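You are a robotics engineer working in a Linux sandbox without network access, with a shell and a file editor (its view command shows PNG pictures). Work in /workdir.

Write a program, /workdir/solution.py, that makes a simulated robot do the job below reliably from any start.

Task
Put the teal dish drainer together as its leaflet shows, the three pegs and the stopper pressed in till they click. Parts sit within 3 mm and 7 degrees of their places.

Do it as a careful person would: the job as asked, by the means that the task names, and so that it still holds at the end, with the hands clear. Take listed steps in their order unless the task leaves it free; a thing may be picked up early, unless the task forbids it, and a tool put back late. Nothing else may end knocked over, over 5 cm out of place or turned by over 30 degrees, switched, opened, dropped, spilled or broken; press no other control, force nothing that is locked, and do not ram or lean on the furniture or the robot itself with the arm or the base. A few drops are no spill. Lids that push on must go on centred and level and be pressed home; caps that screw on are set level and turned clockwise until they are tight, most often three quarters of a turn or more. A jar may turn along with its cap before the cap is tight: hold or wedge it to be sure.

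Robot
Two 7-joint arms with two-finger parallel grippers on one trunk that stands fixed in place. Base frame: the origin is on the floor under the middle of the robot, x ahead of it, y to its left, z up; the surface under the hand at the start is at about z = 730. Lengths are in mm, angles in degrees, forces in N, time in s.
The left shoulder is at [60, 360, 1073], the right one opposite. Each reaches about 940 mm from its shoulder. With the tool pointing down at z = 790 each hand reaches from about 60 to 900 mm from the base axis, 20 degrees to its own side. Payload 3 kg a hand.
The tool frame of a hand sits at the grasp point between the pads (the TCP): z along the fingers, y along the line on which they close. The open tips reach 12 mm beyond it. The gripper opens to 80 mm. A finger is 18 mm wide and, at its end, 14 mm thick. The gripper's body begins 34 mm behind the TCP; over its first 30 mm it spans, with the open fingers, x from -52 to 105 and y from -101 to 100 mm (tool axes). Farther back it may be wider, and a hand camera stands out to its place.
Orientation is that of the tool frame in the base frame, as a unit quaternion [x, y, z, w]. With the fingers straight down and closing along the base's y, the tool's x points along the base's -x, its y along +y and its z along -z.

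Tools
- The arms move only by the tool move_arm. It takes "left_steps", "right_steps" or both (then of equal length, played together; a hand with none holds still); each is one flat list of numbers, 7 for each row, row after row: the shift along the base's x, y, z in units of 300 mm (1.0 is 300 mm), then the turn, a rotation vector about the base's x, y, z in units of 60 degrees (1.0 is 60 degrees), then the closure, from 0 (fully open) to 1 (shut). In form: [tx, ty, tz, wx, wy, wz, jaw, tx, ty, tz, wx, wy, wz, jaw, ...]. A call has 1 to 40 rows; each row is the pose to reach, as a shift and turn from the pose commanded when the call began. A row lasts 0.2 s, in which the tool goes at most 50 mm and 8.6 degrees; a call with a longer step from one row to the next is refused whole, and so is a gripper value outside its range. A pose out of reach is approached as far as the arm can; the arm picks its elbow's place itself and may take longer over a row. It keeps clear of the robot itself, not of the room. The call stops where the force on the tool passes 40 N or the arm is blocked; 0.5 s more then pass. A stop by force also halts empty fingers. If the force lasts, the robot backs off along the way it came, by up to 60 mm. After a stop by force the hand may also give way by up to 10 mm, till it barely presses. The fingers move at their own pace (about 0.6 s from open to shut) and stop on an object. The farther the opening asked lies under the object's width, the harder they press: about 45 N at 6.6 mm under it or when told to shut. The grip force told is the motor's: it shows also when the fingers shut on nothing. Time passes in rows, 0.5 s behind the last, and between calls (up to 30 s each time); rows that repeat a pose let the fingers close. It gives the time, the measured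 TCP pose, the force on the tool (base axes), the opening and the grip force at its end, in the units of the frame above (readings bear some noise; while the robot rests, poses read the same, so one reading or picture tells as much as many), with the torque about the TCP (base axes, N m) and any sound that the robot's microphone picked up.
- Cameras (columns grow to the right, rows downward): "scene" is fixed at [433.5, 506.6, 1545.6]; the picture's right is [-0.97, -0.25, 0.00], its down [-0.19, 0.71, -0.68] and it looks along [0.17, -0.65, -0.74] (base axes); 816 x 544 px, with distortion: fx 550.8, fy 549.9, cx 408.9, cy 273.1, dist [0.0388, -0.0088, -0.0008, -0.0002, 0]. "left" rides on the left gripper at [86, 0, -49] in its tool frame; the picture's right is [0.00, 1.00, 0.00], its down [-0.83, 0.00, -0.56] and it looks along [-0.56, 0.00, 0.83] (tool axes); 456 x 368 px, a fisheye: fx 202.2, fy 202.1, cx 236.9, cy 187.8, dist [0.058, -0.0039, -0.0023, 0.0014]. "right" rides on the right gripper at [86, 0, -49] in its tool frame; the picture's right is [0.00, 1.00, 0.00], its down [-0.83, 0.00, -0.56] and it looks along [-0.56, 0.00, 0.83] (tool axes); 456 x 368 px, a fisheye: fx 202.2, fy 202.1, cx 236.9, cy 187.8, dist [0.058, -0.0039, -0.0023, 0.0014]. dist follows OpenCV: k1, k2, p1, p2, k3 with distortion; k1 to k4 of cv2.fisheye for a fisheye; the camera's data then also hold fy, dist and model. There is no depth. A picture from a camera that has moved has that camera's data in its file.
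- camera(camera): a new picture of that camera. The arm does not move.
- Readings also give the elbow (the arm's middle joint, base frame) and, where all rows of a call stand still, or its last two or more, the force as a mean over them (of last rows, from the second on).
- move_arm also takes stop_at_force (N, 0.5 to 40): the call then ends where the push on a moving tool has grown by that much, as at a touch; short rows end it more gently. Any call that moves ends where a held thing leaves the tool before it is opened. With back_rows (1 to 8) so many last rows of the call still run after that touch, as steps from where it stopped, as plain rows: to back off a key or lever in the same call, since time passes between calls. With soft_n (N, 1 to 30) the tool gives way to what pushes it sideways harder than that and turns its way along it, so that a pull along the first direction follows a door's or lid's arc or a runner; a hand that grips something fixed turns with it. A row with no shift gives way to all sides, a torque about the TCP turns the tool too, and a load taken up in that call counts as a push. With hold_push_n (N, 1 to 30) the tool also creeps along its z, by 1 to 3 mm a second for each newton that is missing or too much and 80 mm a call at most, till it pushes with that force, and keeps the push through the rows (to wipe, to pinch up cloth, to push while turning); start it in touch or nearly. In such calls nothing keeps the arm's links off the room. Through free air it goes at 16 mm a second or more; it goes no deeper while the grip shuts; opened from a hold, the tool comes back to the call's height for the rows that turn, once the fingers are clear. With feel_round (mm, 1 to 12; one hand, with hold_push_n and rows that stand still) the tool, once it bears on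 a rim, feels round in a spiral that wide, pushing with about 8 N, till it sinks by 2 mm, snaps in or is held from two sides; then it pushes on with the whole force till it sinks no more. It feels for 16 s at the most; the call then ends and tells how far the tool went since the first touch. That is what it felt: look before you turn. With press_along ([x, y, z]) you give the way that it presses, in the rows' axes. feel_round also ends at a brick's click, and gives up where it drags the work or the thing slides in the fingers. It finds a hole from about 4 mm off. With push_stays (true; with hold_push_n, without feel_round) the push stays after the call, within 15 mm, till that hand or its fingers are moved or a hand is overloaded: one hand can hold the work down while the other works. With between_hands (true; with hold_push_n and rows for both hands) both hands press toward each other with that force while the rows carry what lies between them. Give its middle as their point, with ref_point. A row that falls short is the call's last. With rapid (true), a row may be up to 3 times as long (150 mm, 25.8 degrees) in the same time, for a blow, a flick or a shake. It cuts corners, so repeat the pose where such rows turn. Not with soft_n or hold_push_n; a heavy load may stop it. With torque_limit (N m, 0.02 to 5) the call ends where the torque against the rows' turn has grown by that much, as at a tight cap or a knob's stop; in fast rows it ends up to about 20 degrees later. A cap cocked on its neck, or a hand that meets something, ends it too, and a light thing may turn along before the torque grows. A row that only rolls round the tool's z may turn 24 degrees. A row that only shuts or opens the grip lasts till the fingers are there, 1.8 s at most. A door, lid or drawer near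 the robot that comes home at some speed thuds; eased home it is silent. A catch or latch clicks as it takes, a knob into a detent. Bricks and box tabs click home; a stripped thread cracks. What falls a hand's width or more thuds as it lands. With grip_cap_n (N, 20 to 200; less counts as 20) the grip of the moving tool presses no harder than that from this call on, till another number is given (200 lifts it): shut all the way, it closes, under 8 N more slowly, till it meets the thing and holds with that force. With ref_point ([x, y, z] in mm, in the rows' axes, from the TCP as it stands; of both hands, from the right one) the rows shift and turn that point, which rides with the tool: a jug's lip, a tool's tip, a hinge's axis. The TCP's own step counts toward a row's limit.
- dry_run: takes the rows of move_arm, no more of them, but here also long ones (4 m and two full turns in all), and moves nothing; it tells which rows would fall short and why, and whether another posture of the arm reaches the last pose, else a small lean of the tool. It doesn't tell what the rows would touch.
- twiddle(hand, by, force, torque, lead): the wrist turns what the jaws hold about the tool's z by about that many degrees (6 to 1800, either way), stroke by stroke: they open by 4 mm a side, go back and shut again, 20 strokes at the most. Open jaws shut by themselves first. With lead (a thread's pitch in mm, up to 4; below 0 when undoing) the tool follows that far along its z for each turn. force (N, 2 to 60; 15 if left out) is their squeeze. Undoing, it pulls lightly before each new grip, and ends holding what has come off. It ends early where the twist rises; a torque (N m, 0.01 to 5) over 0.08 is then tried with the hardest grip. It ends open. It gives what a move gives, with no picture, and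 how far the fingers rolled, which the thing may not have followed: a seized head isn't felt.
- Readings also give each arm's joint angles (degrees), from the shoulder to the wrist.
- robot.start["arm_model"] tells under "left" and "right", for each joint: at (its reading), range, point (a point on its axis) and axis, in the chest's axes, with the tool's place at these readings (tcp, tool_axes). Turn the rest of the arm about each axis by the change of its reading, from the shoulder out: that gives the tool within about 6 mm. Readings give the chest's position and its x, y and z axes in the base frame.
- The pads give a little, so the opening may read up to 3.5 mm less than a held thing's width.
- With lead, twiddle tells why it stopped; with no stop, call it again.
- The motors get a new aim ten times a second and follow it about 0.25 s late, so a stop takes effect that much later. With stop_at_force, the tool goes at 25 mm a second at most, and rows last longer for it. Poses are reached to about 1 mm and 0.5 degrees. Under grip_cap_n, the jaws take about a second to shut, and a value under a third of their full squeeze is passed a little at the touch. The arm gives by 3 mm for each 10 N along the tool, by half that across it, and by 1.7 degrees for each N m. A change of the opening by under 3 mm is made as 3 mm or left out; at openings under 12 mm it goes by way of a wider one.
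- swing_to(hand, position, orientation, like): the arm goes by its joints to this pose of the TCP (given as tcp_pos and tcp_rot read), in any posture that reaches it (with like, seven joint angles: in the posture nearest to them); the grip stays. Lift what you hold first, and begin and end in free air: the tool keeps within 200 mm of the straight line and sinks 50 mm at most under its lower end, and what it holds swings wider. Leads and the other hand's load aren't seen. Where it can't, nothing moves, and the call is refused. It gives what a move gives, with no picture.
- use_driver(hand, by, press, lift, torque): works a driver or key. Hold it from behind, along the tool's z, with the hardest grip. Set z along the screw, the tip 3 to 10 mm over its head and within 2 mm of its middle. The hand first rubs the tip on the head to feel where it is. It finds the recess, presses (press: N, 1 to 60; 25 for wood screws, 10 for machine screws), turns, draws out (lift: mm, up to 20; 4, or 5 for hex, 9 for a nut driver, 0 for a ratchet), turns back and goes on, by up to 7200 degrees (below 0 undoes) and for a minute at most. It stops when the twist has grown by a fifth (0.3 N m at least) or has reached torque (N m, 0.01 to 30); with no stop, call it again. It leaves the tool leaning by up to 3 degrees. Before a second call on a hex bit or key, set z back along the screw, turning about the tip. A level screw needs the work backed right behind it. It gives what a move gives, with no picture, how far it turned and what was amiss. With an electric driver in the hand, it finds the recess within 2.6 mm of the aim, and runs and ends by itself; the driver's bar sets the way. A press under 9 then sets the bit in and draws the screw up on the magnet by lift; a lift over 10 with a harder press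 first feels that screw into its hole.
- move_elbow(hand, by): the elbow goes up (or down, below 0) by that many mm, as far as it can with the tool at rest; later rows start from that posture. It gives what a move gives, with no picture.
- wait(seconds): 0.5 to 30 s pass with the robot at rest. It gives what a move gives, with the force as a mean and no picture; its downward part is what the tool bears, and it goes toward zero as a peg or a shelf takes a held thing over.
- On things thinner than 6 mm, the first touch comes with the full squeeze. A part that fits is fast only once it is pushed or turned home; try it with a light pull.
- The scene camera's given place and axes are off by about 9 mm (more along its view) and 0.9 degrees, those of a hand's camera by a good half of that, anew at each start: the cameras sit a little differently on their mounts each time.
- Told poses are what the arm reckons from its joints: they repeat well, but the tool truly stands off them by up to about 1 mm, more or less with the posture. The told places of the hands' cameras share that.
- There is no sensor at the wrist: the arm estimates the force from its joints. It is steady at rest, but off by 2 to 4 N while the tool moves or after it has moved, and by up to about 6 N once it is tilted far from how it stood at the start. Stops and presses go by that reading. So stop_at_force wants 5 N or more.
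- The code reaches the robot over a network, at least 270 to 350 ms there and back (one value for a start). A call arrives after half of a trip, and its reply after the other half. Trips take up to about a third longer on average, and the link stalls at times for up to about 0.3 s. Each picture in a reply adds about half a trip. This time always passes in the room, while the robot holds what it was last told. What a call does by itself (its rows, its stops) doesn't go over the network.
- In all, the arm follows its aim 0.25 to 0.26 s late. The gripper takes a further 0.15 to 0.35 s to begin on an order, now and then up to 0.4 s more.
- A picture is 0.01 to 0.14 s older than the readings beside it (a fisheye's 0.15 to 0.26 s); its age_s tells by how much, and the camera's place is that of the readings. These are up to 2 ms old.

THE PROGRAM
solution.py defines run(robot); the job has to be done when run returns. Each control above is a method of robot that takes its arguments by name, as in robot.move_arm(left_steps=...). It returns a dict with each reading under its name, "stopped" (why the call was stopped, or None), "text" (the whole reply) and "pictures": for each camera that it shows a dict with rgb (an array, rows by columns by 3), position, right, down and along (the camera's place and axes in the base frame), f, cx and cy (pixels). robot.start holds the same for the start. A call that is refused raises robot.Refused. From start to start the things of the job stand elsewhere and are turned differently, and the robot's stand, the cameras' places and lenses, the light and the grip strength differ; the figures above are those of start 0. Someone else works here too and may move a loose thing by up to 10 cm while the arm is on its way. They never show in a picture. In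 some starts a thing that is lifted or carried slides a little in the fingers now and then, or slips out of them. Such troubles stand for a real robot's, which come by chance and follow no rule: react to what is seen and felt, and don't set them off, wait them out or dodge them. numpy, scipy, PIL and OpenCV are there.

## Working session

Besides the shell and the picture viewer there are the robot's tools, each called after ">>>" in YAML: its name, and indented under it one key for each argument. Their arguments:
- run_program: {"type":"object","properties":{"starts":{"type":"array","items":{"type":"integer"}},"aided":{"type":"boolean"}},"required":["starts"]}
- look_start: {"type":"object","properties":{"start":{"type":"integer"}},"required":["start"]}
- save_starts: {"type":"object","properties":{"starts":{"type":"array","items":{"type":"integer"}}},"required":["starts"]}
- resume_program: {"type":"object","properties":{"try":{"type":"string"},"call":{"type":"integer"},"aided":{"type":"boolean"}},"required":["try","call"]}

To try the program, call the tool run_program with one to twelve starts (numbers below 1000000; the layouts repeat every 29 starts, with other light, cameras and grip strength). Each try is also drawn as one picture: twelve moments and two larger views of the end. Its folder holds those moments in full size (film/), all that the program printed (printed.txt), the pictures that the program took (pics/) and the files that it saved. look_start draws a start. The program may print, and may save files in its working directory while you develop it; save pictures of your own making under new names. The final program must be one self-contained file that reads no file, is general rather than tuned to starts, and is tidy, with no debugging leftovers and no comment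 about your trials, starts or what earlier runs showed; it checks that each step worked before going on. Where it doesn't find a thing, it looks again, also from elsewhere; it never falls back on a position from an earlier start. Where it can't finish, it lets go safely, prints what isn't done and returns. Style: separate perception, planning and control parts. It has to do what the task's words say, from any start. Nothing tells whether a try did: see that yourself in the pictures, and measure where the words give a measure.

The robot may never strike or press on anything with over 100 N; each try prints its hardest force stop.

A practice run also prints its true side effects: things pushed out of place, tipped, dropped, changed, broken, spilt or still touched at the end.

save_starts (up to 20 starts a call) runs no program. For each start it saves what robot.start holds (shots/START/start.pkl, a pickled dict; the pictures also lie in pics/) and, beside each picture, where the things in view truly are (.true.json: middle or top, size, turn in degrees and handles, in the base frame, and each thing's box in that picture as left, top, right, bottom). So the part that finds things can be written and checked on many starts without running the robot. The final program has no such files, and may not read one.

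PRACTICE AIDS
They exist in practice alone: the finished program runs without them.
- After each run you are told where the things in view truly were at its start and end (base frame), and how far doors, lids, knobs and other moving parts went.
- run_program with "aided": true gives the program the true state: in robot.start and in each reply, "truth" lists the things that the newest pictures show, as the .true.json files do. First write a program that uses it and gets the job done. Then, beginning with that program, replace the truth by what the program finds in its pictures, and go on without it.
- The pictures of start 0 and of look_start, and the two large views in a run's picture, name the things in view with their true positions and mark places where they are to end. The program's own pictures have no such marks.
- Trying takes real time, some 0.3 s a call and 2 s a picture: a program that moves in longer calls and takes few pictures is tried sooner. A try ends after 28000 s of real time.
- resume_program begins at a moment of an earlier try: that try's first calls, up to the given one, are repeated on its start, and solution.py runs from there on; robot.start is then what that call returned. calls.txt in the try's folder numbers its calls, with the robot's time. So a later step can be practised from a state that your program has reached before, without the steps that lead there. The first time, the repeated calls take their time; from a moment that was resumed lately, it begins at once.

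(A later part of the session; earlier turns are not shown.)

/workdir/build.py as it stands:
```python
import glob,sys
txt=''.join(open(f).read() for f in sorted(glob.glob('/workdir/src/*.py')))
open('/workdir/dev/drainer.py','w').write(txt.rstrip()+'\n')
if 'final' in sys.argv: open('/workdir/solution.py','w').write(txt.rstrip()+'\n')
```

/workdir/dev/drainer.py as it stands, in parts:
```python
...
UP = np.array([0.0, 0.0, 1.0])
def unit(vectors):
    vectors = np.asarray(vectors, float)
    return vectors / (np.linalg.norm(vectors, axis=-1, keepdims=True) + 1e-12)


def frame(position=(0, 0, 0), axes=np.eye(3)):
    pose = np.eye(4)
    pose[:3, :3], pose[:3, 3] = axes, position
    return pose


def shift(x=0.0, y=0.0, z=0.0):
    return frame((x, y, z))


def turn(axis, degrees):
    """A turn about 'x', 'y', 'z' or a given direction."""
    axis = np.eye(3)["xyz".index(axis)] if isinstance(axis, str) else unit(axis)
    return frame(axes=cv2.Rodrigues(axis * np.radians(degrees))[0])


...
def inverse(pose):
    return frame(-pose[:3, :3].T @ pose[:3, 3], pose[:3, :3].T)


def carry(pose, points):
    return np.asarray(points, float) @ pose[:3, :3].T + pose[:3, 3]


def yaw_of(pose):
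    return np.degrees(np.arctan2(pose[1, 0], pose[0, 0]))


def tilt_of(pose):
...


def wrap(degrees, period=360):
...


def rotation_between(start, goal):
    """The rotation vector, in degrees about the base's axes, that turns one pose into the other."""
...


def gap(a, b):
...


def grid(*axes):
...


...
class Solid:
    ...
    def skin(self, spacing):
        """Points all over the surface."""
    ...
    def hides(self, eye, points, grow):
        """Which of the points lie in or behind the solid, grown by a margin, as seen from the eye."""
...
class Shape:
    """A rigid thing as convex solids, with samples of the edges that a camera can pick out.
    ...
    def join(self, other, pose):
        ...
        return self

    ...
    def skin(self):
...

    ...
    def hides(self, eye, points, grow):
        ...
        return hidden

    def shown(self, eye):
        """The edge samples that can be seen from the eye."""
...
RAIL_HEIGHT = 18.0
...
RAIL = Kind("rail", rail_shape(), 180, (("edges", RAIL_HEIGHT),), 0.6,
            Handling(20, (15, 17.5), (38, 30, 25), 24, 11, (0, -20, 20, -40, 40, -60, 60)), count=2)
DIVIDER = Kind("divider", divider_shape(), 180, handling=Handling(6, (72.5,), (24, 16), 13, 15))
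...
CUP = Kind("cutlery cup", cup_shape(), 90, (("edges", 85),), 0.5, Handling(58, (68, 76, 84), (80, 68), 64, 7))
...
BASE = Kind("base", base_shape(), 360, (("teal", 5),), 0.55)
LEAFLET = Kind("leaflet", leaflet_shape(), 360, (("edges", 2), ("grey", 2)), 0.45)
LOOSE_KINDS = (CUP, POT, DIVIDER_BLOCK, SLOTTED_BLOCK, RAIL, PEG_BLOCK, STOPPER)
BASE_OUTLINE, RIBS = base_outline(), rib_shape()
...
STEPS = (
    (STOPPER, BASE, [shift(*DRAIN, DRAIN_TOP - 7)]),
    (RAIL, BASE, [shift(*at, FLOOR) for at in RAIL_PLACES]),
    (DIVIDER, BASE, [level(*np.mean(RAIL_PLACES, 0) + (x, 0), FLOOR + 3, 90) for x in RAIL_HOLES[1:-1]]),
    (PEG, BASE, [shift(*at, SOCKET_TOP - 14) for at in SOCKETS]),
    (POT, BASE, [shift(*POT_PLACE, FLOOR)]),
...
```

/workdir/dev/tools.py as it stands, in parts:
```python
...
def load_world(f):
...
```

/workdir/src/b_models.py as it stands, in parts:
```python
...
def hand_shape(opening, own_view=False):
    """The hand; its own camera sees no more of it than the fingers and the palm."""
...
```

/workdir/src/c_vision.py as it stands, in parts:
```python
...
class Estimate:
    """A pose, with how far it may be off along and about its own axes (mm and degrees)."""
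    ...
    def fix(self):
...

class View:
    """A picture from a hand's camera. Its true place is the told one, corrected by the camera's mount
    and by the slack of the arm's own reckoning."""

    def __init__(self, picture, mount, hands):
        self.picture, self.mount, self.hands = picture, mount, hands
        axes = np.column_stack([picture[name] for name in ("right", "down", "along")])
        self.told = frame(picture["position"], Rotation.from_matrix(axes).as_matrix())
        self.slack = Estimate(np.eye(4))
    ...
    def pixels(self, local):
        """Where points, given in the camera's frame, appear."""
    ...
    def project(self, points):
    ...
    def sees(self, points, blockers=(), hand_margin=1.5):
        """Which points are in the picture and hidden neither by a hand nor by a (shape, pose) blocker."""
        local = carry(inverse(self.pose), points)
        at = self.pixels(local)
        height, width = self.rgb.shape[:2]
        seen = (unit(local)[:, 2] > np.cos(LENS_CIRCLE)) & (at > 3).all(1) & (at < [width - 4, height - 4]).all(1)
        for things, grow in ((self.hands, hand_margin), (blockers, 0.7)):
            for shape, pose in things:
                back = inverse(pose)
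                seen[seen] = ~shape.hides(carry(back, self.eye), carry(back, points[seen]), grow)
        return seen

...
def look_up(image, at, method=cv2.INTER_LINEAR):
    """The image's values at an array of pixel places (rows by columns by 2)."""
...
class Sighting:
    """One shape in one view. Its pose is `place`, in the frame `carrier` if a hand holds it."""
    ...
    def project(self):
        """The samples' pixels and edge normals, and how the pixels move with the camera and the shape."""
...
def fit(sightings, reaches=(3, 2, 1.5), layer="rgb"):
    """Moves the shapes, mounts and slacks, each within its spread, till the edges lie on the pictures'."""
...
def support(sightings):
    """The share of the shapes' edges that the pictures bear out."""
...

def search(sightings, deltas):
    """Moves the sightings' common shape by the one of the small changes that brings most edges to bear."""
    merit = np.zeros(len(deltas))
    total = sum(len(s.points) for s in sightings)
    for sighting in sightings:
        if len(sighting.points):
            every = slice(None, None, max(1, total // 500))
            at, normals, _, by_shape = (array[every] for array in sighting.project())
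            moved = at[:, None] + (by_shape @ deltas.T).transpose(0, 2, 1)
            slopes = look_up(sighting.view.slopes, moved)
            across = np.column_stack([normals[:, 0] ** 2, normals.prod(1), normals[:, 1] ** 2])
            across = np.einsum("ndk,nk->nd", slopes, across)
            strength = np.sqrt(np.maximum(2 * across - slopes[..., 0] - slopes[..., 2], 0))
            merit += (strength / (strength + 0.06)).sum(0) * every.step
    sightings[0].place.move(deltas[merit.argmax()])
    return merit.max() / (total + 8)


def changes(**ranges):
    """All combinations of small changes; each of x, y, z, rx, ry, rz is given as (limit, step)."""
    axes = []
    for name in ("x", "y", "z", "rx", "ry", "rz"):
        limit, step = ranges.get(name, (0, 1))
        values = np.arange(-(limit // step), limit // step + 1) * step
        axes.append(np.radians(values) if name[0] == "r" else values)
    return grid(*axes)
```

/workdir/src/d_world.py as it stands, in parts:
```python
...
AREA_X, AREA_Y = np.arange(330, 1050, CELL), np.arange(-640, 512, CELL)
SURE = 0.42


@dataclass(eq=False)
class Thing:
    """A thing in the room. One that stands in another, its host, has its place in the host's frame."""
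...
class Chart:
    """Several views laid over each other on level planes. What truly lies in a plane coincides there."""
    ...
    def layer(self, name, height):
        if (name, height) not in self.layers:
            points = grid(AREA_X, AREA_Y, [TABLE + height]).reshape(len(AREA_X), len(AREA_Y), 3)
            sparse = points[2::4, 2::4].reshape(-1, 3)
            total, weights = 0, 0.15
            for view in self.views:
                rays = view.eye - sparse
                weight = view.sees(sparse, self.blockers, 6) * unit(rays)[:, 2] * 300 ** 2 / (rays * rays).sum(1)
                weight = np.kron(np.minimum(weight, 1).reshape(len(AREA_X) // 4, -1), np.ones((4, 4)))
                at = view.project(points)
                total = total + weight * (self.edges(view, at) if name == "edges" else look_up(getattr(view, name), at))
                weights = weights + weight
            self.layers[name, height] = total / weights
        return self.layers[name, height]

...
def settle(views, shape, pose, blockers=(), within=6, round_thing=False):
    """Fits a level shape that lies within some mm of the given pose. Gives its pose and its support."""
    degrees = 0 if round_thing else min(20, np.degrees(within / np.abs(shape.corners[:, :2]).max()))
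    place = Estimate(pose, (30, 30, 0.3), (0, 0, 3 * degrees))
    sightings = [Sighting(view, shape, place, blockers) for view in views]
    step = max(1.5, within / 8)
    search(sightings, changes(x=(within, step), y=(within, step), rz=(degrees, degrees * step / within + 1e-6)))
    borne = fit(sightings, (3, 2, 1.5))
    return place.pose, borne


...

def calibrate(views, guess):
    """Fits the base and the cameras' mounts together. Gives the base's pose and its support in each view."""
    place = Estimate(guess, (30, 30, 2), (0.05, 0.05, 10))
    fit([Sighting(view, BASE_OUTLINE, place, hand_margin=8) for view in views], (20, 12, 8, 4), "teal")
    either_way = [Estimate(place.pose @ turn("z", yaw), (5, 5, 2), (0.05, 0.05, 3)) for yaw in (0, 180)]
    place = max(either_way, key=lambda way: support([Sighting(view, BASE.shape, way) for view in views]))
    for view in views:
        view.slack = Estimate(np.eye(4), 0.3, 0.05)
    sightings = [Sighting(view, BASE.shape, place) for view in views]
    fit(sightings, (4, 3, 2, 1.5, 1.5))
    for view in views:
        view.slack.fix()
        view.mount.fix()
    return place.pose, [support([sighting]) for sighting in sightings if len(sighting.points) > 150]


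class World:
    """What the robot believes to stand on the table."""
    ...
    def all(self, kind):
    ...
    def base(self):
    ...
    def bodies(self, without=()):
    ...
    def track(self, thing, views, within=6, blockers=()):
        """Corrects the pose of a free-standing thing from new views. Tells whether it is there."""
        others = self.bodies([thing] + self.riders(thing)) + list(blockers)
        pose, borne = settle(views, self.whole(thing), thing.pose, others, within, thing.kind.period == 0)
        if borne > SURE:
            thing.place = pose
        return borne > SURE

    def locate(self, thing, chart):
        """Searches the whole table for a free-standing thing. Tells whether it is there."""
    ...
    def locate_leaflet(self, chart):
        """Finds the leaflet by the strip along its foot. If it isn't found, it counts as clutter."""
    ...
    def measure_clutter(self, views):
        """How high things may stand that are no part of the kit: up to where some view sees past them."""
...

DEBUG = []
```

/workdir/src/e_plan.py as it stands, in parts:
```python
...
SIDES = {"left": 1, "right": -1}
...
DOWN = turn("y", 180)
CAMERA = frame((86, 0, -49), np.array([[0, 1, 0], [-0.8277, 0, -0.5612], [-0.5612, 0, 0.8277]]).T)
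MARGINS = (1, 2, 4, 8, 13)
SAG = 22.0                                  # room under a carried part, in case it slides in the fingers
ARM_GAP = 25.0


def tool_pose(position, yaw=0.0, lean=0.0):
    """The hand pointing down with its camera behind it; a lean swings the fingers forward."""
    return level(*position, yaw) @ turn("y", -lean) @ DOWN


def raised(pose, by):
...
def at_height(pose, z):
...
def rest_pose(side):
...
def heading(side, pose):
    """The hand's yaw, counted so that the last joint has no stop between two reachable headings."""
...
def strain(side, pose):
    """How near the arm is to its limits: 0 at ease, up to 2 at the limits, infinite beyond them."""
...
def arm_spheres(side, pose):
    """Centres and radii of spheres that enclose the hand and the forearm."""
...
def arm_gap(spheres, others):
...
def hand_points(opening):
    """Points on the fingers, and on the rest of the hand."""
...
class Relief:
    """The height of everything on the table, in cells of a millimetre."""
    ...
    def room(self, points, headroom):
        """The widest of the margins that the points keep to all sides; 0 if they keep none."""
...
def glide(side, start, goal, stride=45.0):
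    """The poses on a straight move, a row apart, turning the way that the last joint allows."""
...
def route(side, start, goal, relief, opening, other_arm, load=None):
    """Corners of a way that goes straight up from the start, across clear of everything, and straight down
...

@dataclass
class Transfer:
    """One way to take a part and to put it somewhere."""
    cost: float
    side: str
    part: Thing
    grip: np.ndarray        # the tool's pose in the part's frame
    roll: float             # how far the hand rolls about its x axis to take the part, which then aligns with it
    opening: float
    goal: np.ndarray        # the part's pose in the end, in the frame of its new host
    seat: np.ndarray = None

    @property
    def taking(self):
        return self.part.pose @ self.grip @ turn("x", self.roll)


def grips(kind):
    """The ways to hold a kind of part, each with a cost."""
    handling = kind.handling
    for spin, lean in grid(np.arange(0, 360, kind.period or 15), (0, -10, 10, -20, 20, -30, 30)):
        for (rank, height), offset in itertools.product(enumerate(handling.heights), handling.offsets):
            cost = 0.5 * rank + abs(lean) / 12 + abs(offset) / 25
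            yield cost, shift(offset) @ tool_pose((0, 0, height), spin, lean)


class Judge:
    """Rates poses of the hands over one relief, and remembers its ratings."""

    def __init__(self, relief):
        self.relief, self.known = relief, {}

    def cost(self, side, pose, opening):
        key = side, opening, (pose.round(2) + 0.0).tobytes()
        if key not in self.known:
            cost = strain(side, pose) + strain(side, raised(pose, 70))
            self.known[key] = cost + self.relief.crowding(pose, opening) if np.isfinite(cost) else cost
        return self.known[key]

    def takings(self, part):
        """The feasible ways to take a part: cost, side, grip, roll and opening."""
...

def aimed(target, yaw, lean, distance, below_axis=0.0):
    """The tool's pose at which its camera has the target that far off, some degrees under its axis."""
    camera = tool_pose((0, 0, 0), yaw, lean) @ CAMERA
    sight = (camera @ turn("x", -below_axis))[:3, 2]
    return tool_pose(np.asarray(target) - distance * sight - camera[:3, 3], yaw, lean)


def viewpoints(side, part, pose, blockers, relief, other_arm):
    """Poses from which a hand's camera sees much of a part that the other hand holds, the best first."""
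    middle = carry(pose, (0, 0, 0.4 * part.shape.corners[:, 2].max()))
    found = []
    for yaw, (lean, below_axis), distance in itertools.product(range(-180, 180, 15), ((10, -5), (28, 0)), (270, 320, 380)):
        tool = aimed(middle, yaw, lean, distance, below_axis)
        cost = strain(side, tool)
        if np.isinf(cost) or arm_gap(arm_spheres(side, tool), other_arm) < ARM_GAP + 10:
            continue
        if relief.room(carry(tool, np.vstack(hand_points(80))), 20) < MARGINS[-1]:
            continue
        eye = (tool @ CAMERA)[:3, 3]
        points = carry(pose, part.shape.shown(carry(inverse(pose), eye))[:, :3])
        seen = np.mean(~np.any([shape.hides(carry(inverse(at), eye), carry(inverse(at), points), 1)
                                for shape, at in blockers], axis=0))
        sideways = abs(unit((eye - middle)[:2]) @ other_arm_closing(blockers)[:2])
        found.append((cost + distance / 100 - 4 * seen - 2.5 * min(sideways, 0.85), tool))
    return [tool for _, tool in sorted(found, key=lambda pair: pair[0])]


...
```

```bash
cd /workdir && df -h . | tail -1; ls runs/013_start100/pics | head -4
python3 - <<'E'
s=open('src/c_vision.py').read()
a=s.index("def search("); b=s.index("def changes(")
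s=s[:a]+'''def search(sightings, deltas):
    """Moves the sightings' common shape by the one of the small changes that brings most edges to bear."""
    turns = Rotation.from_rotvec(deltas[:, 3:]).as_matrix()
    every = slice(None, None, max(1, sum(len(s.points) for s in sightings) // 400))
    merit = np.zeros(len(deltas))
    for sighting in (s for s in sightings if len(s.points)):
        normals = sighting.project()[1][every]
        across = np.column_stack([normals[:, 0] ** 2, normals.prod(1), normals[:, 1] ** 2])
        for batch in np.array_split(np.arange(len(deltas)), len(deltas) // 400 + 1):
            points = sighting.points[every] @ turns[batch].transpose(0, 2, 1) + deltas[batch, None, :3]
            slopes = look_up(sighting.view.slopes, sighting.view.pixels(carry(sighting.to_camera, points)))
            strength = np.sqrt(np.maximum(2 * (slopes * across).sum(2) - slopes[..., 0] - slopes[..., 2], 0))
            merit[batch] += (strength / (strength + 0.06)).sum(1)
    sightings[0].place.move(deltas[merit.argmax()])


'''+s[b:]
s=s.replace('''    """All combinations of small changes; each of x, y, z, rx, ry, rz is given as (limit, step)."""
    axes = []
    for name in ("x", "y", "z", "rx", "ry", "rz"):
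        limit, step = ranges.get(name, (0, 1))
        values = np.arange(-(limit // step), limit // step + 1) * step
''','''    """All combinations of small changes; each of x, y, z, rx, ry, rz is given as (limit, steps to either side)."""
    axes = []
    for name in ("x", "y", "z", "rx", "ry", "rz"):
        limit, steps = ranges.get(name, (0, 0))
        values = np.unique(np.linspace(-limit, limit, 2 * steps + 1))
''')
open('src/c_vision.py','w').write(s)

s=open('src/d_world.py').read()
s=s.replace('''    step = max(1.5, within / 8)
    search(sightings, changes(x=(within, step), y=(within, step), rz=(degrees, degrees * step / within + 1e-6)))
''','''    steps = min(8, round(within / 1.5))
    search(sightings, changes(x=(within, steps), y=(within, steps), rz=(degrees, steps)))
''')
s=s.replace("self.layers[name, height] = total / weights","self.layers[name, height] = (total / weights).astype(np.complex64 if name == \"edges\" else np.float32)")
s=s.replace('''        found = []
        for guess in chart.guesses(shape, cues, (0, 360 if len(riders) > 1 else kind.period), 6):
            found.append(settle(chart.views, shape, guess, others, 5, kind.period == 0))
''','''        guesses = chart.guesses(shape, cues, (0, 360 if len(riders) > 1 else kind.period), 5)
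        if kind is BASE:
            guesses = [guesses[0], guesses[0] @ turn("z", 180)]
        if thing.place[2, 3]:
            guesses.append(thing.place)
        found = [settle(chart.views, shape, guess, others, 5, kind.period == 0) for guess in guesses]
''')
s=s.replace('''

DEBUG = []''','''
    def stock(self):
        """Enters the loose things that the kit comes with, so far without places."""
        for kind in LOOSE_KINDS:
            for _ in range(kind.count):
                thing = Thing(kind, NOWHERE)
                self.things += [thing] + [Thing(part, place, thing) for part, place in kind.riders]

    def refit(self, part, views, blockers=()):
        """Measures how a part stands in its host. Gives its place there and its support."""
        shifts, turns = (2, 2, 3), (2, 2, 2 if part.kind.period else 0)
        place = Estimate(part.place, shifts, turns)
        others = self.bodies([part]) + list(blockers)
        borne = fit([Sighting(view, part.kind.shape, place, others, part.host.pose) for view in views])
        return place.pose, borne

    def held_pose(self, part, grip, tool, views):
        """Measures how a part sits between the fingers: it can slide along their faces and turn between
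        them. Gives the tool's pose in the part's frame, and the support."""
        shape = Shape().join(part.kind.shape, inverse(grip))
        others, found = self.bodies([part]), []
        for reach in (0, 1):
            place = Estimate(np.eye(4), (10, 0.4, 12), (0.5, 8, 0.5))
            sightings = [Sighting(view, shape, place, others, tool, 0.7) for view in views]
            if reach:
                search(sightings, changes(x=(10, 6), z=(21, 12), ry=(12, 7)))
            found.append((fit(sightings, (4, 3, 2, 1.5)) - 0.01 * reach, grip @ inverse(place.pose)))
        borne, grip = max(found, key=lambda pair: pair[0])
        DEBUG.append(("held", [round(b, 2) for b, _ in found], grip))
        return grip, borne


DEBUG = []''')
s=s.replace("SURE = 0.42\n","SURE = 0.42\nNOWHERE = shift(-1000)\n")
s=s.replace('''        if borne > SURE:
            thing.place = pose
''','''        DEBUG.append(("track " + thing.kind.name, round(borne, 2), inverse(thing.place) @ pose))
        if borne > SURE:
            thing.place = pose
''')
s=s.replace('''    @property
    def body(self):''','''    @property
    def root(self):
        """The thing on the table that it stands in, or itself."""
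        return self.host.root if self.host else self

    @property
    def body(self):''')
open('src/d_world.py','w').write(s)

s=open('src/e_plan.py').read()
a=s.index("@dataclass\nclass Transfer"); b=s.index("def aimed(")
s=s[:a]+'''@dataclass
class Transfer:
    """One way to take a part and to put it into a seat."""
    cost: float
    side: str
    part: Thing
    grip: np.ndarray        # the tool's pose in the part's frame
    opening: float
    goal: np.ndarray        # the part's place in its new host: the seat, or the seat turned round


@dataclass
class Drag:
    """One way to slide a rail over the table, under the tips of the open fingers."""
    cost: float
    side: str
    part: Thing
    touch: np.ndarray       # the tool's pose in the part's frame
    goal: np.ndarray


def grips(kind, leans):
    """The ways to hold a kind of part, each with a cost."""
    handling = kind.handling
    for spin, lean in grid(np.arange(0, 360, kind.period or 15), leans):
        for (rank, height), offset in itertools.product(enumerate(handling.heights), handling.offsets):
            yield 0.5 * rank + abs(lean) / 12 + abs(offset) / 25, tool_pose((offset, 0, height), spin, lean)


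class Judge:
    """Rates poses of the hands over one relief, and remembers its ratings."""

    def __init__(self, relief):
        self.relief, self.known = relief, {}

    def cost(self, side, pose, opening):
        key = side, opening, (pose.round(2) + 0.0).tobytes()
        if key not in self.known:
            cost = strain(side, pose)
            if np.isfinite(cost):
                cost += strain(side, raised(pose, 70)) + self.relief.crowding(pose, opening)
            self.known[key] = cost
        return self.known[key]

    def takings(self, kind, pose, leans=(0, -10, 10, -20, 20, -30, 30)):
        """The feasible ways to take a part that stands at a pose: cost, side, grip and opening."""
        for (cost, grip), side in itertools.product(grips(kind, leans), SIDES):
            tool = pose @ grip
            crowding, opening = min((self.cost(side, tool, opening) + 0.6 * rank, opening)
                                    for rank, opening in enumerate(kind.handling.openings))
            if np.isfinite(crowding):
                yield cost + crowding + max(0, -tool[1, 3] * SIDES[side]) / 100, side, grip, opening

    def setting(self, side, kind, grip, seat, yaw_before):
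        """The best turn about its z axis for a held part to go into a seat: the cost, and that turn."""
        ways = []
        for spin in np.arange(0, 360, 180 if kind.period else 15):
            tool = seat @ turn("z", spin) @ grip
            cost = self.cost(side, tool, kind.handling.width + 1)
            ways.append((cost + abs(heading(side, tool)[0] - yaw_before) / 150 if np.isfinite(cost) else cost, spin))
        return min(ways)


def transfers(world, parts, host, seat):
    """The ways to bring one of the parts into a seat, the best first."""
    judge, found = Judge(Relief(world)), []
    for part in parts:
        for cost, side, grip, opening in judge.takings(part.kind, part.pose):
            more, spin = judge.setting(side, part.kind, grip, host.pose @ seat, heading(side, part.pose @ grip)[0])
            if np.isfinite(more):
                found.append(Transfer(cost + more, side, part, grip, opening, seat @ turn("z", spin)))
    return sorted(found, key=lambda transfer: transfer.cost)


def slide(start, goal, stride):
    """The level poses on a straight slide from one to another."""
    yaw = wrap(yaw_of(goal) - yaw_of(start))
    count = int((gap(start, goal) + 1.5 * abs(yaw)) / stride) + 1
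    return [frame(share * (goal - start)[:3, 3]) @ start @ turn("z", share * yaw)
            for share in np.arange(1, count + 1) / count]


def drags(world, rails):
    """The ways to slide one of the rails to where a hand can take it easily, the best first."""
    found = []
    for rail in rails:
        judge, start = Judge(Relief(world, [rail])), rail.pose
        foot = RAIL.shape.skin[RAIL.shape.skin[:, 2] < 0.1] + 3 * UP
        touches = [(abs(lean) / 25 + abs(offset) / 25, side,
                    shift(offset, 0, RAIL_HEIGHT) @ tool_pose((0, 0, 0), spin, lean) @ shift(-9 * np.sign(lean), 0, -12))
                   for side, offset, spin, lean in itertools.product(SIDES, (0, -30, 30), (-90, 90), range(-35, 36, 7))]
        touches = [(cost + judge.cost(side, start @ touch, DRAG_OPENING), side, touch) for cost, side, touch in touches]
        touches = sorted((way for way in touches if np.isfinite(way[0])), key=lambda way: way[0])
        for length, bearing, spin in itertools.product((25, 50, 80, 120, 170), range(0, 360, 20), (0, -20, 20)):
            goal = frame(turn("z", bearing)[:3, 0] * length) @ start @ turn("z", spin)
            way = slide(start, goal, 12)
            rooms = [judge.relief.room(carry(pose, foot), 0) for pose in way] if touches else [0]
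            if min(rooms) < 4 or rooms[-1] < 8 or not 380 < goal[0, 3] < 900 or abs(goal[1, 3]) > 400:
                continue
            pressing = next((entry for entry in touches if all(
                np.isfinite(judge.cost(entry[1], pose @ entry[2], DRAG_OPENING)) for pose in way)), None)
            taking = pressing and min((way[0] for way in judge.takings(RAIL, goal, (0, -20, 20))), default=None)
            if taking:
                found.append(Drag(pressing[0] + 1.5 * taking + length / 60 + abs(spin) / 25, pressing[1], rail, pressing[2], goal))
    return sorted(found, key=lambda drag: drag.cost)


'''+s[b:]
s=s.replace("ARM_GAP = 25.0\n","ARM_GAP = 25.0\nDRAG_OPENING = 56.0\n")
a=s.index("def viewpoints(")
s=s[:a]+'''def viewpoints(side, kind, pose, holder, world, relief):
    """Poses from which a hand's camera sees a part from the side while the other hand, at the pose
    `holder`, holds it. The best come first."""
    middle = carry(pose, (0, 0, 0.4 * kind.shape.corners[:, 2].max()))
    blockers = [(hand_shape(round(kind.handling.width)), holder)] + world.bodies()
    other_arm, found = arm_spheres(other(side), holder), []
    for yaw, (lean, below_axis), distance in itertools.product(range(0, 360, 15), ((8, -12), (25, -2)), (270, 320, 380)):
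        tool = aimed(middle, yaw, lean, distance, below_axis)
        cost = strain(side, tool)
        if np.isinf(cost) or arm_gap(arm_spheres(side, tool), other_arm) < ARM_GAP + 10:
            continue
        if relief.room(carry(tool, np.vstack(hand_points(80))), 20) == MARGINS[-1]:
            eye = (tool @ CAMERA)[:3, 3]
            points = carry(pose, kind.shape.shown(carry(inverse(pose), eye))[:, :3])
            seen = 1 - hidden(eye, points, blockers, 1).mean()
            sideways = min(0.85, abs(unit((eye - middle)[:2]) @ holder[:2, 1]))
            found.append((cost + distance / 100 - 4 * seen - 3 * sideways, tool))
    return [tool for _, tool in sorted(found, key=lambda pair: pair[0])]


'''
s=s.replace('''def tool_pose(''','''def other(side):
    return "left" if side == "right" else "right"


def tool_pose(''')
open('src/e_plan.py','w').write(s)
s=open('src/c_vision.py').read()
s=s.replace('''        for things, grow in ((self.hands, hand_margin), (blockers, 0.7)):
            for shape, pose in things:
                back = inverse(pose)
                seen[seen] = ~shape.hides(carry(back, self.eye), carry(back, points[seen]), grow)
''','''        for bodies, grow in ((self.hands, hand_margin), (blockers, 0.7)):
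            seen[seen] = ~hidden(self.eye, points[seen], bodies, grow)
''')
s=s.replace('''class View:''','''def hidden(eye, points, bodies, grow):
    """Which of the points lie in or behind one of the (shape, pose) bodies, as seen from the eye."""
    result = np.zeros(len(points), bool)
    for shape, pose in bodies:
        back = inverse(pose)
        result |= shape.hides(carry(back, eye), carry(back, points), grow)
    return result


class View:''')
open('src/c_vision.py','w').write(s)
E
cat > src/f_rig.py <<'E'
# ======================================================================================================
# Control: the arms, grippers and cameras
# ======================================================================================================

class Trouble(Exception):
    """Something is not as it was expected to be."""


class Rig:
    """The robot, commanded in poses. Each move starts from the pose that the arm tells, so that what it
    fell short by before is made good."""

    def __init__(self, robot):
        self.robot, self.readings = robot, robot.start
        self.mounts = {side: Estimate(np.eye(4), 6, 0.6) for side in SIDES}
        self.openings = {side: self.width(side) for side in SIDES}
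        self.heard = ""

    def pose(self, side):
        return frame(self.readings[f"{side}_tcp_pos"], Rotation.from_quat(self.readings[f"{side}_tcp_rot"]).as_matrix())

    def width(self, side):
        return self.readings[f"{side}_grip_width"]

    def spheres(self, side):
        return arm_spheres(side, self.pose(side))

    def look(self, side):
        picture = self.robot.camera(camera=side)["pictures"][side]
        hands = [(hand_shape(round(self.width(hand)), hand == side), self.pose(hand)) for hand in SIDES]
        return View(picture, self.mounts[side], hands)

    def rows(self, side, poses):
        here, jaw = self.pose(side), np.clip(1 - self.openings[side] / 80, 0, 1)
        rows = [[*(pose - here)[:3, 3] / 300, *rotation_between(here, pose) / 60, jaw] for pose in poses]
        return {f"{side}_steps": [float(value) for row in rows for value in row]}

    def play(self, side, poses, **options):
        """Runs through the poses, one a row. Tells why the arm was stopped, if it was."""
        for start in range(0, len(poses), 22):
            self.readings = self.robot.move_arm(**self.rows(side, poses[start:start + 22]), **options)
            self.heard += str(self.readings.get("heard") or "")
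            if self.readings["stopped"]:
                return self.readings["stopped"]
        return None

    def path(self, side, corners, stride):
        """The rows along straight moves from corner to corner, with a pause at each."""
        poses = []
        for start, goal in itertools.pairwise([self.pose(side)] + list(corners)):
            if gap(start, goal) > 0.01 or not poses:
                poses += glide(side, start, goal, stride) + [goal]
        return poses

    def move(self, side, corners, stride=42.0):
        """Moves through free air."""
        stopped = self.play(side, self.path(side, corners, stride))
        if stopped or gap(self.pose(side), corners[-1]) > 6:
            raise Trouble(f"the {side} arm did not get through: {stopped or 'it fell short'}")

    def feel(self, side, goal, stride=5.0, force=7.0):
        """Moves slowly toward a pose. Tells whether the tool met something before it."""
        start = self.pose(side)
        lined_up = at_height(goal, start[2, 3]) if gap(at_height(goal, start[2, 3]), start) < 3 else start
        return bool(self.play(side, glide(side, lined_up, goal, stride) + [goal], stop_at_force=force))

    def press(self, side, force, poses=None):
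        """Pushes straight down with a force, where the tool is or along some poses."""
        return self.play(side, poses or [self.pose(side)] * 8, hold_push_n=force, press_along=[0, 0, -1])

    def jaws(self, side, opening):
        """Opens to a width, or shuts with full force at 0."""
        if opening != self.openings[side]:
            self.openings[side] = opening
            self.play(side, [self.pose(side)] * 5)

    def reaches(self, side, poses):
        """Asks the robot whether the arm could go through the poses."""
        picked = [poses[k] for k in np.unique(np.linspace(0, len(poses) - 1, 40).round().astype(int))]
        try:
            return "every row is in reach" in self.robot.dry_run(**self.rows(side, picked))["text"]
        except self.robot.Refused:
            return False


E
cat > src/g_job.py <<'E'
# ======================================================================================================
# Control: the job
# ======================================================================================================

OVERVIEW = ((520, 180, 970), (600, 400, 970), (770, 330, 960), (780, 70, 950))
AROUND_BASE = ((65, 10, 220), (0, 25, 260), (0, -20, 200), (-75, 10, 220), (-150, 0, 220))    # yaw, lean, distance
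LOWEST_LOOK = 880.0
HOVER = 12.0
PROBES = ((0, 0), (0, 0), (0, 0.8), (0, -0.8), (0.9, 0), (-0.9, 0), (1, 1.3), (-1, -1.3), (-1, 1.3), (1, -1.3))
AWKWARD = 7.5
TRIES = 4


@dataclass
class Load:
    """A part in a hand, and where it came from."""
    side: str
    part: Thing
    grip: np.ndarray
    origin: Thing


class Assembly:
    def __init__(self, robot):
        self.rig, self.world, self.load = Rig(robot), World(), None

    # ---- Looking round

    def tour(self, stations):
        """Takes a picture at each of the poses that `stations` gives for a side, with one hand after the other."""
        views = []
        for side in SIDES:
            self.rig.jaws(side, 80)
            for pose in stations(side):
                if np.isfinite(strain(side, pose)):
                    self.rig.move(side, [pose])
                    views.append(self.rig.look(side))
            self.rig.move(side, [rest_pose(side)])
        return views

    def survey(self):
        """Looks at the whole table and finds out anew where everything is."""
        world = self.world
        for side in SIDES:
            self.rest(side)
        views = self.tour(lambda side: [tool_pose((x, y * SIDES[side], z)) for x, y, z in OVERVIEW])
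        guess = Chart(views).guesses(BASE.shape, BASE.cues, (0, 180), 1)[0]

        def around_base(side):
            poses = [aimed(guess[:3, 3], yaw * SIDES[side], lean, distance) for yaw, lean, distance in AROUND_BASE]
            return [at_height(pose, max(pose[2, 3], LOWEST_LOOK)) for pose in poses]

        views += self.tour(around_base)
        if not world.things:
            pose, borne = calibrate(views, guess)
            DEBUG.append(("calibrate", np.round(borne, 2), pose))
            if min(borne, default=0) < BASE.sure:
                self.rig.mounts = {side: Estimate(np.eye(4), 6, 0.6) for side in SIDES}
                raise Trouble("the pictures of the base do not agree")
            world.things.append(Thing(BASE, pose))
            world.stock()
        chart = Chart(views)
        for thing in [thing for thing in world.things if thing.host is None and thing.kind is not LEAFLET]:
            if not world.locate(thing, chart) and not world.riders(thing):
                thing.place = NOWHERE
        if not world.all(LEAFLET):
            world.locate_leaflet(chart)
        world.measure_clutter(views)

    # ---- Moving about

    def way(self, side, start, goal, relief, opening, load=None):
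        points = carry(inverse(load.grip), load.part.kind.shape.skin) if load else None
        return route(side, start, goal, relief, opening, self.rig.spheres(other(side)), points)

    def travel(self, side, goal):
        """Takes a hand up, across and down to a pose, clear of everything. Gives the last stretch unmade."""
        load = self.load if self.load and self.load.side == side else None
        corners = self.way(side, self.rig.pose(side), goal, Relief(self.world), self.rig.width(side), load)
        if corners is None:
            raise Trouble(f"the {side} hand has no free way")
        self.rig.move(side, corners[:-1], 30 if load else 42)

    def rest(self, side):
        here = self.rig.pose(side)
        if gap(here, rest_pose(side)) > 5:
            corners = self.world.things and self.way(side, here, rest_pose(side), Relief(self.world), self.rig.width(side))
            self.rig.move(side, corners or [at_height(here, max(here[2, 3], LOWEST_LOOK + 30)), rest_pose(side)])

    def descend(self, side, goal, what):
        if gap(self.rig.pose(side), goal) > 1 and self.rig.feel(side, goal):
            raise Trouble(f"the {side} hand met something on its way down to the {what}")

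    def come_over(self, side, part, tool, opening):
        """Brings a hand over a part, looks whether it is still there, and comes down to the pose `tool` in its frame."""
        rig = self.rig
        top = carry(part.pose, part.kind.shape.corners)[:, 2].max()
        rig.openings[side] = opening
        self.travel(side, at_height(part.pose @ tool, top + 50))
        self.descend(side, at_height(part.pose @ tool, top + 50), part.kind.name)
        if not self.world.track(part.root, [rig.look(side)]):
            raise Trouble(f"the {part.kind.name} is not where it was")
        rig.move(side, [at_height(part.pose @ tool, top + 22)], 15)

    # ---- Taking and setting down

    def holds(self):
        return abs(self.rig.width(self.load.side) - self.load.part.kind.handling.width + 0.8) < 1.9

    def take(self, transfer):
        side, part, rig = transfer.side, transfer.part, self.rig
        self.come_over(side, part, transfer.grip, transfer.opening)
        self.descend(side, part.pose @ transfer.grip, part.kind.name)
        rig.jaws(side, 0)
        self.load = Load(side, part, transfer.grip, copy.copy(part))
        if not self.holds():
            self.load = None
            rig.jaws(side, transfer.opening)
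            raise Trouble(f"the fingers did not close on the {part.kind.name}")
        part.host, part.place = None, NOWHERE
        rig.move(side, [raised(rig.pose(side), 26)], 7)

    def post_observer(self, pose):
        """Brings the free hand to where it sees the held part, at a pose, from the side. Tells whether it did."""
        side, relief = other(self.load.side), Relief(self.world)
        kind, holder = self.load.part.kind, pose @ self.load.grip
        self.rig.openings[side] = 80
        for goal in viewpoints(side, kind, pose, holder, self.world, relief)[:8]:
            corners = self.way(side, self.rig.pose(side), goal, relief, 80)
            if corners and self.rig.reaches(side, self.rig.path(side, corners, 42)):
                self.rig.move(side, corners)
                return True
        return False

    def measure(self, host, observed):
        """Measures the held part and what it is to go into, in the same pictures."""
        load, world, rig = self.load, self.world, self.rig
        if not self.holds():
            raise Trouble(f"the {load.part.kind.name} slipped out of the fingers")
        tool = rig.pose(load.side)
        views = [rig.look(load.side)] + [rig.look(other(load.side))] * observed if observed else [rig.look(load.side)]
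        held = [(load.part.kind.shape, tool @ inverse(load.grip))]
        if host and not world.track(host.root, views, blockers=held):
            raise Trouble(f"the {host.root.kind.name} is not where it was")
        if host:
            world.register(host, views, held)
        grip, borne = world.held_pose(load.part, load.grip, tool, views)
        if borne > SURE:
            load.grip = grip

    def set_down(self, host, goal, entry, observe=True):
        """Brings the held part to its place `goal` in a host, or on the table, and feels it in."""
        load, rig = self.load, self.rig
        side, name = load.side, load.part.kind.name

        def tool_at(height, probe=(0, 0)):
            return raised(host.pose @ goal if host else goal, height) @ shift(*probe) @ load.grip

        def height_left():
            return rig.pose(side)[2, 3] - tool_at(0)[2, 3]

        self.travel(side, tool_at(entry + HOVER))
        if rig.feel(side, tool_at(entry + HOVER)):
            rig.move(side, [raised(rig.pose(side), HOVER)], 7)
        observed = observe and self.post_observer(rig.pose(side) @ inverse(load.grip))
        for probe in PROBES:
            self.measure(host, observed)
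            for height in (entry + 7, entry + 2.5):
                rig.move(side, [tool_at(height, probe)], 6)
            if not rig.feel(side, tool_at(max(entry - 9, -2), probe), 1.6, 6) and entry > 7:
                rig.feel(side, tool_at(-2, probe), 2.0 if entry < 20 else 4.0, 8)
            DEBUG.append(("touch", (round(height_left(), 1), (rig.pose(side) - tool_at(0, probe))[:2, 3].round(1)), np.eye(4)))
            if height_left() < max(entry - 2.5, 3) or load.part.kind.handling.clicks and height_left() < entry - 0.8:
                rig.press(side, 10)
                if height_left() < 3:
                    return
            rig.move(side, [raised(rig.pose(side), entry + HOVER - height_left())], 7)
        raise Trouble(f"the {name} does not go in")

    def click_in(self):
        """Presses the held part home. Tells whether it clicked."""
        for force in (20, 30, 30):
            if "snap" not in self.rig.heard:
                self.rig.press(self.load.side, force)
        return "snap" in self.rig.heard

    def let_go(self, host, place):
        load, rig = self.load, self.rig
        rig.jaws(load.side, load.part.kind.handling.release)
        load.part.host, load.part.place, self.load = host, place, None
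        top = carry(load.part.pose, load.part.kind.shape.corners)[:, 2].max()
        rig.move(load.side, [at_height(rig.pose(load.side), top + 20), at_height(rig.pose(load.side), top + 65)], 12)

    def drag(self, plan):
        rig, side, rail = self.rig, plan.side, plan.part
        self.come_over(side, rail, plan.touch, DRAG_OPENING)
        if not rig.feel(side, raised(rail.pose @ plan.touch, -4), 2, 5) or gap(rig.pose(side), rail.pose @ plan.touch) > 3:
            raise Trouble("the fingertips did not land on the rail")
        rig.press(side, 8)
        stopped = rig.press(side, 8, [pose @ plan.touch for pose in slide(rail.pose, plan.goal, 7) + [plan.goal] * 2])
        rail.place = plan.goal
        rig.move(side, [raised(rig.pose(side), 50)], 12)
        if stopped or not self.world.track(rail, [rig.look(side)], 14):
            raise Trouble("the rail did not follow the fingers")

    # ---- The steps

    def choose(self, options, host):
        """The first of the transfers that the arm can carry out from where it is."""
        for transfer in options[:25]:
            side, part = transfer.side, transfer.part
            taking, setting = part.pose @ transfer.grip, host.pose @ transfer.goal @ transfer.grip
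            if self.rig.pose(other(side))[1, 3] * SIDES[side] > -400:
                self.rest(other(side))
            there = self.way(side, self.rig.pose(side), taking, Relief(self.world), transfer.opening)
            back = there and self.way(side, taking, setting, Relief(self.world, [part]), part.kind.handling.width,
                                      Load(side, part, transfer.grip, part))
            if back and self.rig.reaches(side, self.rig.path(side, there + back, 42)):
                return transfer
        return None

    def bring_nearer(self, rails):
        """Slides one of the rails to where it is easier to take. Tells whether it did."""
        for plan in drags(self.world, rails)[:10]:
            self.rest(other(plan.side))
            start = plan.part.pose @ plan.touch
            there = self.way(plan.side, self.rig.pose(plan.side), start, Relief(self.world), DRAG_OPENING)
            if there and self.rig.reaches(plan.side, self.rig.path(plan.side, there + [plan.goal @ plan.touch], 42)):
                self.drag(plan)
                return True
        return False

    def build_in(self, kind, host, seat):
        world, rig = self.world, self.rig
        parts = [part for part in world.all(kind) if part.seat is None and part.pose[2, 3]]
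        if not parts:
            raise Trouble(f"no {kind.name} is to be seen")
        options = transfers(world, parts, host, seat)
        if kind is RAIL and (not options or options[0].cost > AWKWARD) and self.bring_nearer(parts):
            options = transfers(world, parts, host, seat)
        transfer = self.choose(options, host)
        if transfer is None:
            raise Trouble(f"no hand can get at the {kind.name}")
        DEBUG.append(("plan", (kind.name, transfer.side, round(transfer.cost, 1), options.index(transfer)), transfer.grip))
        self.take(transfer)
        rig.heard = ""
        self.set_down(host, transfer.goal, kind.handling.entry)
        if kind.handling.clicks and not self.click_in():
            raise Trouble(f"the {kind.name} did not click")
        part = transfer.part
        self.let_go(host, transfer.goal)
        views = [rig.look(transfer.side)]
        world.track(host.root, views)
        place, borne = world.refit(part, views)
        DEBUG.append(("placed", round(borne, 2), inverse(transfer.goal) @ place))
        part.seat = seat
        if kind is CUP:
            part.place = place
        self.rest(other(transfer.side))

    def recover(self):
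        """Puts back what a hand still holds, and looks at everything again."""
        load = self.load
        if load and self.holds():
            self.rest(other(load.side))
            self.set_down(load.origin.host, load.origin.place, 18 if load.origin.host else 0, False)
            self.let_go(load.origin.host, load.origin.place)
        self.load = None
        self.survey()

    def run(self):
        self.survey()
        for kind, host_kind, seats in STEPS:
            if kind is DIVIDER:
                seats = sorted(seats, key=lambda seat: -(self.world.base.pose @ seat)[1, 3])
            for seat in seats:
                for _ in range(2):
                    try:
                        self.build_in(kind, self.world.all(host_kind)[0], seat)
                        break
                    except Trouble as trouble:
                        print("Trouble:", trouble)
                        self.recover()
                else:
                    return
        for side in SIDES:
            self.rest(side)


def run(robot):
    Assembly(robot).run()
E
python3 - <<'E'
s=open('/workdir/src/d_world.py').read()
s=s.replace('''    def held_pose(''','''    def register(self, host, views, blockers):
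        """Fits a host closely to the first view, and the other views to the host."""
        root, others = host.root, self.bodies([host.root] + self.riders(host.root)) + list(blockers)
        place = Estimate(root.pose, (2, 2, 0.6), (0.12, 0.12, 1))
        for view in views[1:]:
            view.slack = Estimate(np.eye(4), 1.0, 0.15)
        riders = [rider.body for rider in self.riders(root)]
        fit([Sighting(view, root.kind.shape, place, others + riders) for view in views], (2, 1.5))
        for view in views[1:]:
            view.slack.fix()
        root.place = place.pose
        if host is not root:
            place = Estimate(host.place, (1, 1, 0.3), (0.2, 0.2, 1.5))
            shape = Shape().join(host.kind.shape, np.eye(4)).join(RIBS, np.eye(4))
            others = self.bodies([host]) + list(blockers)
            fit([Sighting(view, shape, place, others, root.pose) for view in views], (2, 1.5))
            host.place = place.pose

    def held_pose(''')
open('/workdir/src/d_world.py','w').write(s)
E
sed -i 's/        views = \[rig.look(load.side)\] + .*/        views = [rig.look(side) for side in (load.side, other(load.side))[:1 + observed]]/' src/g_job.py
cat > dev/harness.py <<'E'
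"""dev wrapper: records all replies (for offline replay) and prints DEBUG entries to dbg.txt"""
import sys,pickle,traceback,time,glob,resource; sys.path.insert(0,'/workdir/dev')
import numpy as np, cv2, drainer
cv2.setNumThreads(1)
np.set_printoptions(precision=1,suppress=True,linewidth=200)
class Log(list):
    def __init__(s,out): s.out=out; s.n=0; s.t=0
    def append(s,e):
        p=e[2]; r=np.degrees(cv2.Rodrigues(p[:3,:3].copy())[0].ravel())
        if e[0] in('plan','held'): r=np.degrees(cv2.Rodrigues((p@drainer.DOWN)[:3,:3].copy())[0].ravel())
        s.say(f'{e[0]} {e[1]} '+('' if e[0]=='touch' else f'{p[:3,3]} {r}'))
    def say(s,t): print(f'{s.n:4} {s.t:5.0f}s {t}'.replace('np.float64','').replace('np.int64',''),file=s.out,flush=True)
class Rec:
    def __init__(s,robot,log): s.r=robot; s.start=robot.start; s.Refused=robot.Refused; s.f=open('rec.pkl','wb'); s.log=log; pickle.dump(('start',{},dict(robot.start,pictures=None)),s.f)
    def __getattr__(s,name):
        def call(**kw):
            s.log.n+=1
            try: o=getattr(s.r,name)(**kw)
            except s.Refused as e: pickle.dump((name,kw,str(e)),s.f); s.log.say(f'REFUSED {name} {e}'); raise
            k=dict(o); k['pictures']={c:dict(p,rgb=cv2.imencode('.png',p['rgb'])[1]) for c,p in (o.get('pictures') or {}).items()}
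            pickle.dump((name,kw,k),s.f); s.f.flush(); note(s.log,name,kw,o); return o
        return call
def note(log,name,kw,o):
    log.t=o.get('time_s',log.t)
    if o.get('heard'): log.say('heard '+str(o['heard']))
    if o.get('stopped') and 'as much as was asked' not in o['stopped']: log.say('STOP '+o['stopped'][:150])
    if name=='dry_run' and 'every row is in' not in o['text']: log.say('DRY '+o['text'][:200])
def run(robot):
    log=drainer.DEBUG=Log(open('dbg.txt','w'))
    def pr(*a): print(f'{log.n} {log.t:.0f}s',*a); log.say('PRINT '+' '.join(map(str,a)))
    drainer.print=pr
    try: drainer.run(Rec(robot,log))
    except Exception: log.say(traceback.format_exc()); print(traceback.format_exc()[-500:])
    log.say(f'cpu {time.process_time():.0f} mem {resource.getrusage(0).ru_maxrss//1024}')
class Done(BaseException): pass
def records(run):
    f=open(run+'/rec.pkl','rb')
    while True:
        try: yield pickle.load(f)
        except EOFError: return
class Replay:
    class Refused(Exception): pass
    def __init__(s,run,log,until=1e9): s.L=list(records(run)); s.start=s.L[0][2]; s.log=log; s.until=until
    def __getattr__(s,name):
        def call(**kw):
            s.log.n+=1
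            if s.log.n>=len(s.L) or s.log.n>s.until: raise Done()
            n,k,o=s.L[s.log.n]
            if n!=name: print('DIVERGED',s.log.n,n,name); raise Done()
            if isinstance(o,str): raise s.Refused(o)
            o=dict(o,pictures={c:dict(p,rgb=cv2.imdecode(p['rgb'],1)) for c,p in o['pictures'].items()}); note(s.log,name,kw,o); return o
        return call
def replay(run,until=1e9,out=sys.stdout):
    log=drainer.DEBUG=Log(out); A=drainer.Assembly(Replay(run,log,until))
    try: A.run()
    except Done: pass
    return A
E
cat > dev/sol_dev.py <<'E'
import os, sys
os.environ['OMP_NUM_THREADS'] = os.environ['OPENBLAS_NUM_THREADS'] = '1'
sys.path.insert(0, '/workdir/dev')
from harness import run
E
cp dev/sol_dev.py solution.py; python3 build.py; cat > dev/t_plan.py <<'E'
from tools import *
import sys
for s in map(int,sys.argv[1:]):
    W=load_world(f'worlds/{s}.pkl'); o=f'{s}: '; t0=time.time()
    for kind,hk,seats in STEPS:
        seats=list(seats); host=W.all(hk)[0]
        while seats:
            parts=[t for t in W.all(kind) if t.seat is None]
            tr=transfers(W,parts,host,seats[0])
            if kind is RAIL and (not tr or tr[0].cost>AWKWARD):
                t1=time.time(); d=drags(W,parts); o+=f'[was {tr[0].cost if tr else 99:.1f} {time.time()-t1:.0f}s '
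                if d: d=d[0]; o+=f'DRAG {d.side[0]}{d.cost:.1f} {d.part.pose[:2,3].round()}->{d.goal[:2,3].round()} l{tilt_of(d.touch@DOWN):.0f}'; d.part.place=d.goal; tr=transfers(W,parts,host,seats[0])
                o+='] '
            if tr:
                t=tr[0]; p=t.part; g=t.grip; lean=tilt_of(g@DOWN); oth=other(t.side); hov=raised(host.pose@t.goal,kind.handling.entry+HOVER)
                r=route(t.side,p.pose@g,hov@g,Relief(W,[p]),p.kind.handling.width,arm_spheres(oth,rest_pose(oth)),carry(inverse(g),kind.shape.skin))
                p.host,p.place=None,NOWHERE; vp=viewpoints(oth,kind,hov,hov@g,W,Relief(W))
                if t.cost>4.5 or r is None or not vp: o+=f"{kind.name[:3]} {t.side[0]}{t.cost:.1f}"+(f"/l{lean:.0f}" if lean>1 else '')+(f"/o{g[0,3]:.0f}" if g[0,3] else '')+(' NOROUTE' if r is None else '')+('' if vp else ' NOVIEW')+' '
                goal=t.goal
            else: p=parts[0]; goal=seats[0]; o+=f'{kind.name[:3]} NONE{p.pose[:2,3].round()} '
            p.host,p.place,p.seat=host,goal,seats.pop(0)
    print(o,round(time.time()-t0),flush=True)
E
export OMP_NUM_THREADS=1; (./py dev/t_plan.py 13 14 15 16 17 & ./py dev/t_plan.py 18 19 20 21 22; wait)
```

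```text
/dev/vda        252G  1.9G   80G   3% /
191_right.json
191_right.png
205_right.json
205_right.png
18: rai l7.3/l10/o20 [was 99.0 2s DRAG r6.5 [845. -68.]->[765. -68.] l35]  10
13: [was 99.0 8s DRAG l4.6 [850. 277.]->[812. 309.] l14]  16
19: [was 99.0 0s ] rai NONE[805.  50.] [was 99.0 4s DRAG l5.0 [804.  50.]->[766.  82.] l21]  11
14: [was 99.0 0s ] rai NONE[884. -58.] [was 99.0 0s ] rai NONE[884. -58.]  7
20: rai l7.1/l10 rai l5.8/l10 div l4.7 div l4.7 div l5.7  7
15: [was 99.0 3s DRAG l5.8 [846. 233.]->[785. 182.] l14] peg r5.1/l30 peg l5.0/l30  10
21: [was 7.6 0s ] rai l7.6/l20/o20 rai l6.6/l10/o40 bru r4.9/l20  8
22: rai l4.9 [was 99.0 3s DRAG l6.3 [838.  55.]->[777. 107.] l35] div l4.6 div l4.6 div l4.6  9
16: sto r4.9 rai l5.2 [was 99.0 4s DRAG l6.9 [843.  37.]->[751. 114.] l35]  11
17: [was 99.0 0s ] rai NONE[805.  53.] [was 99.0 3s DRAG l8.3 [805.  54.]->[781.  45.] l21] rai l5.2 div l4.5  9
```

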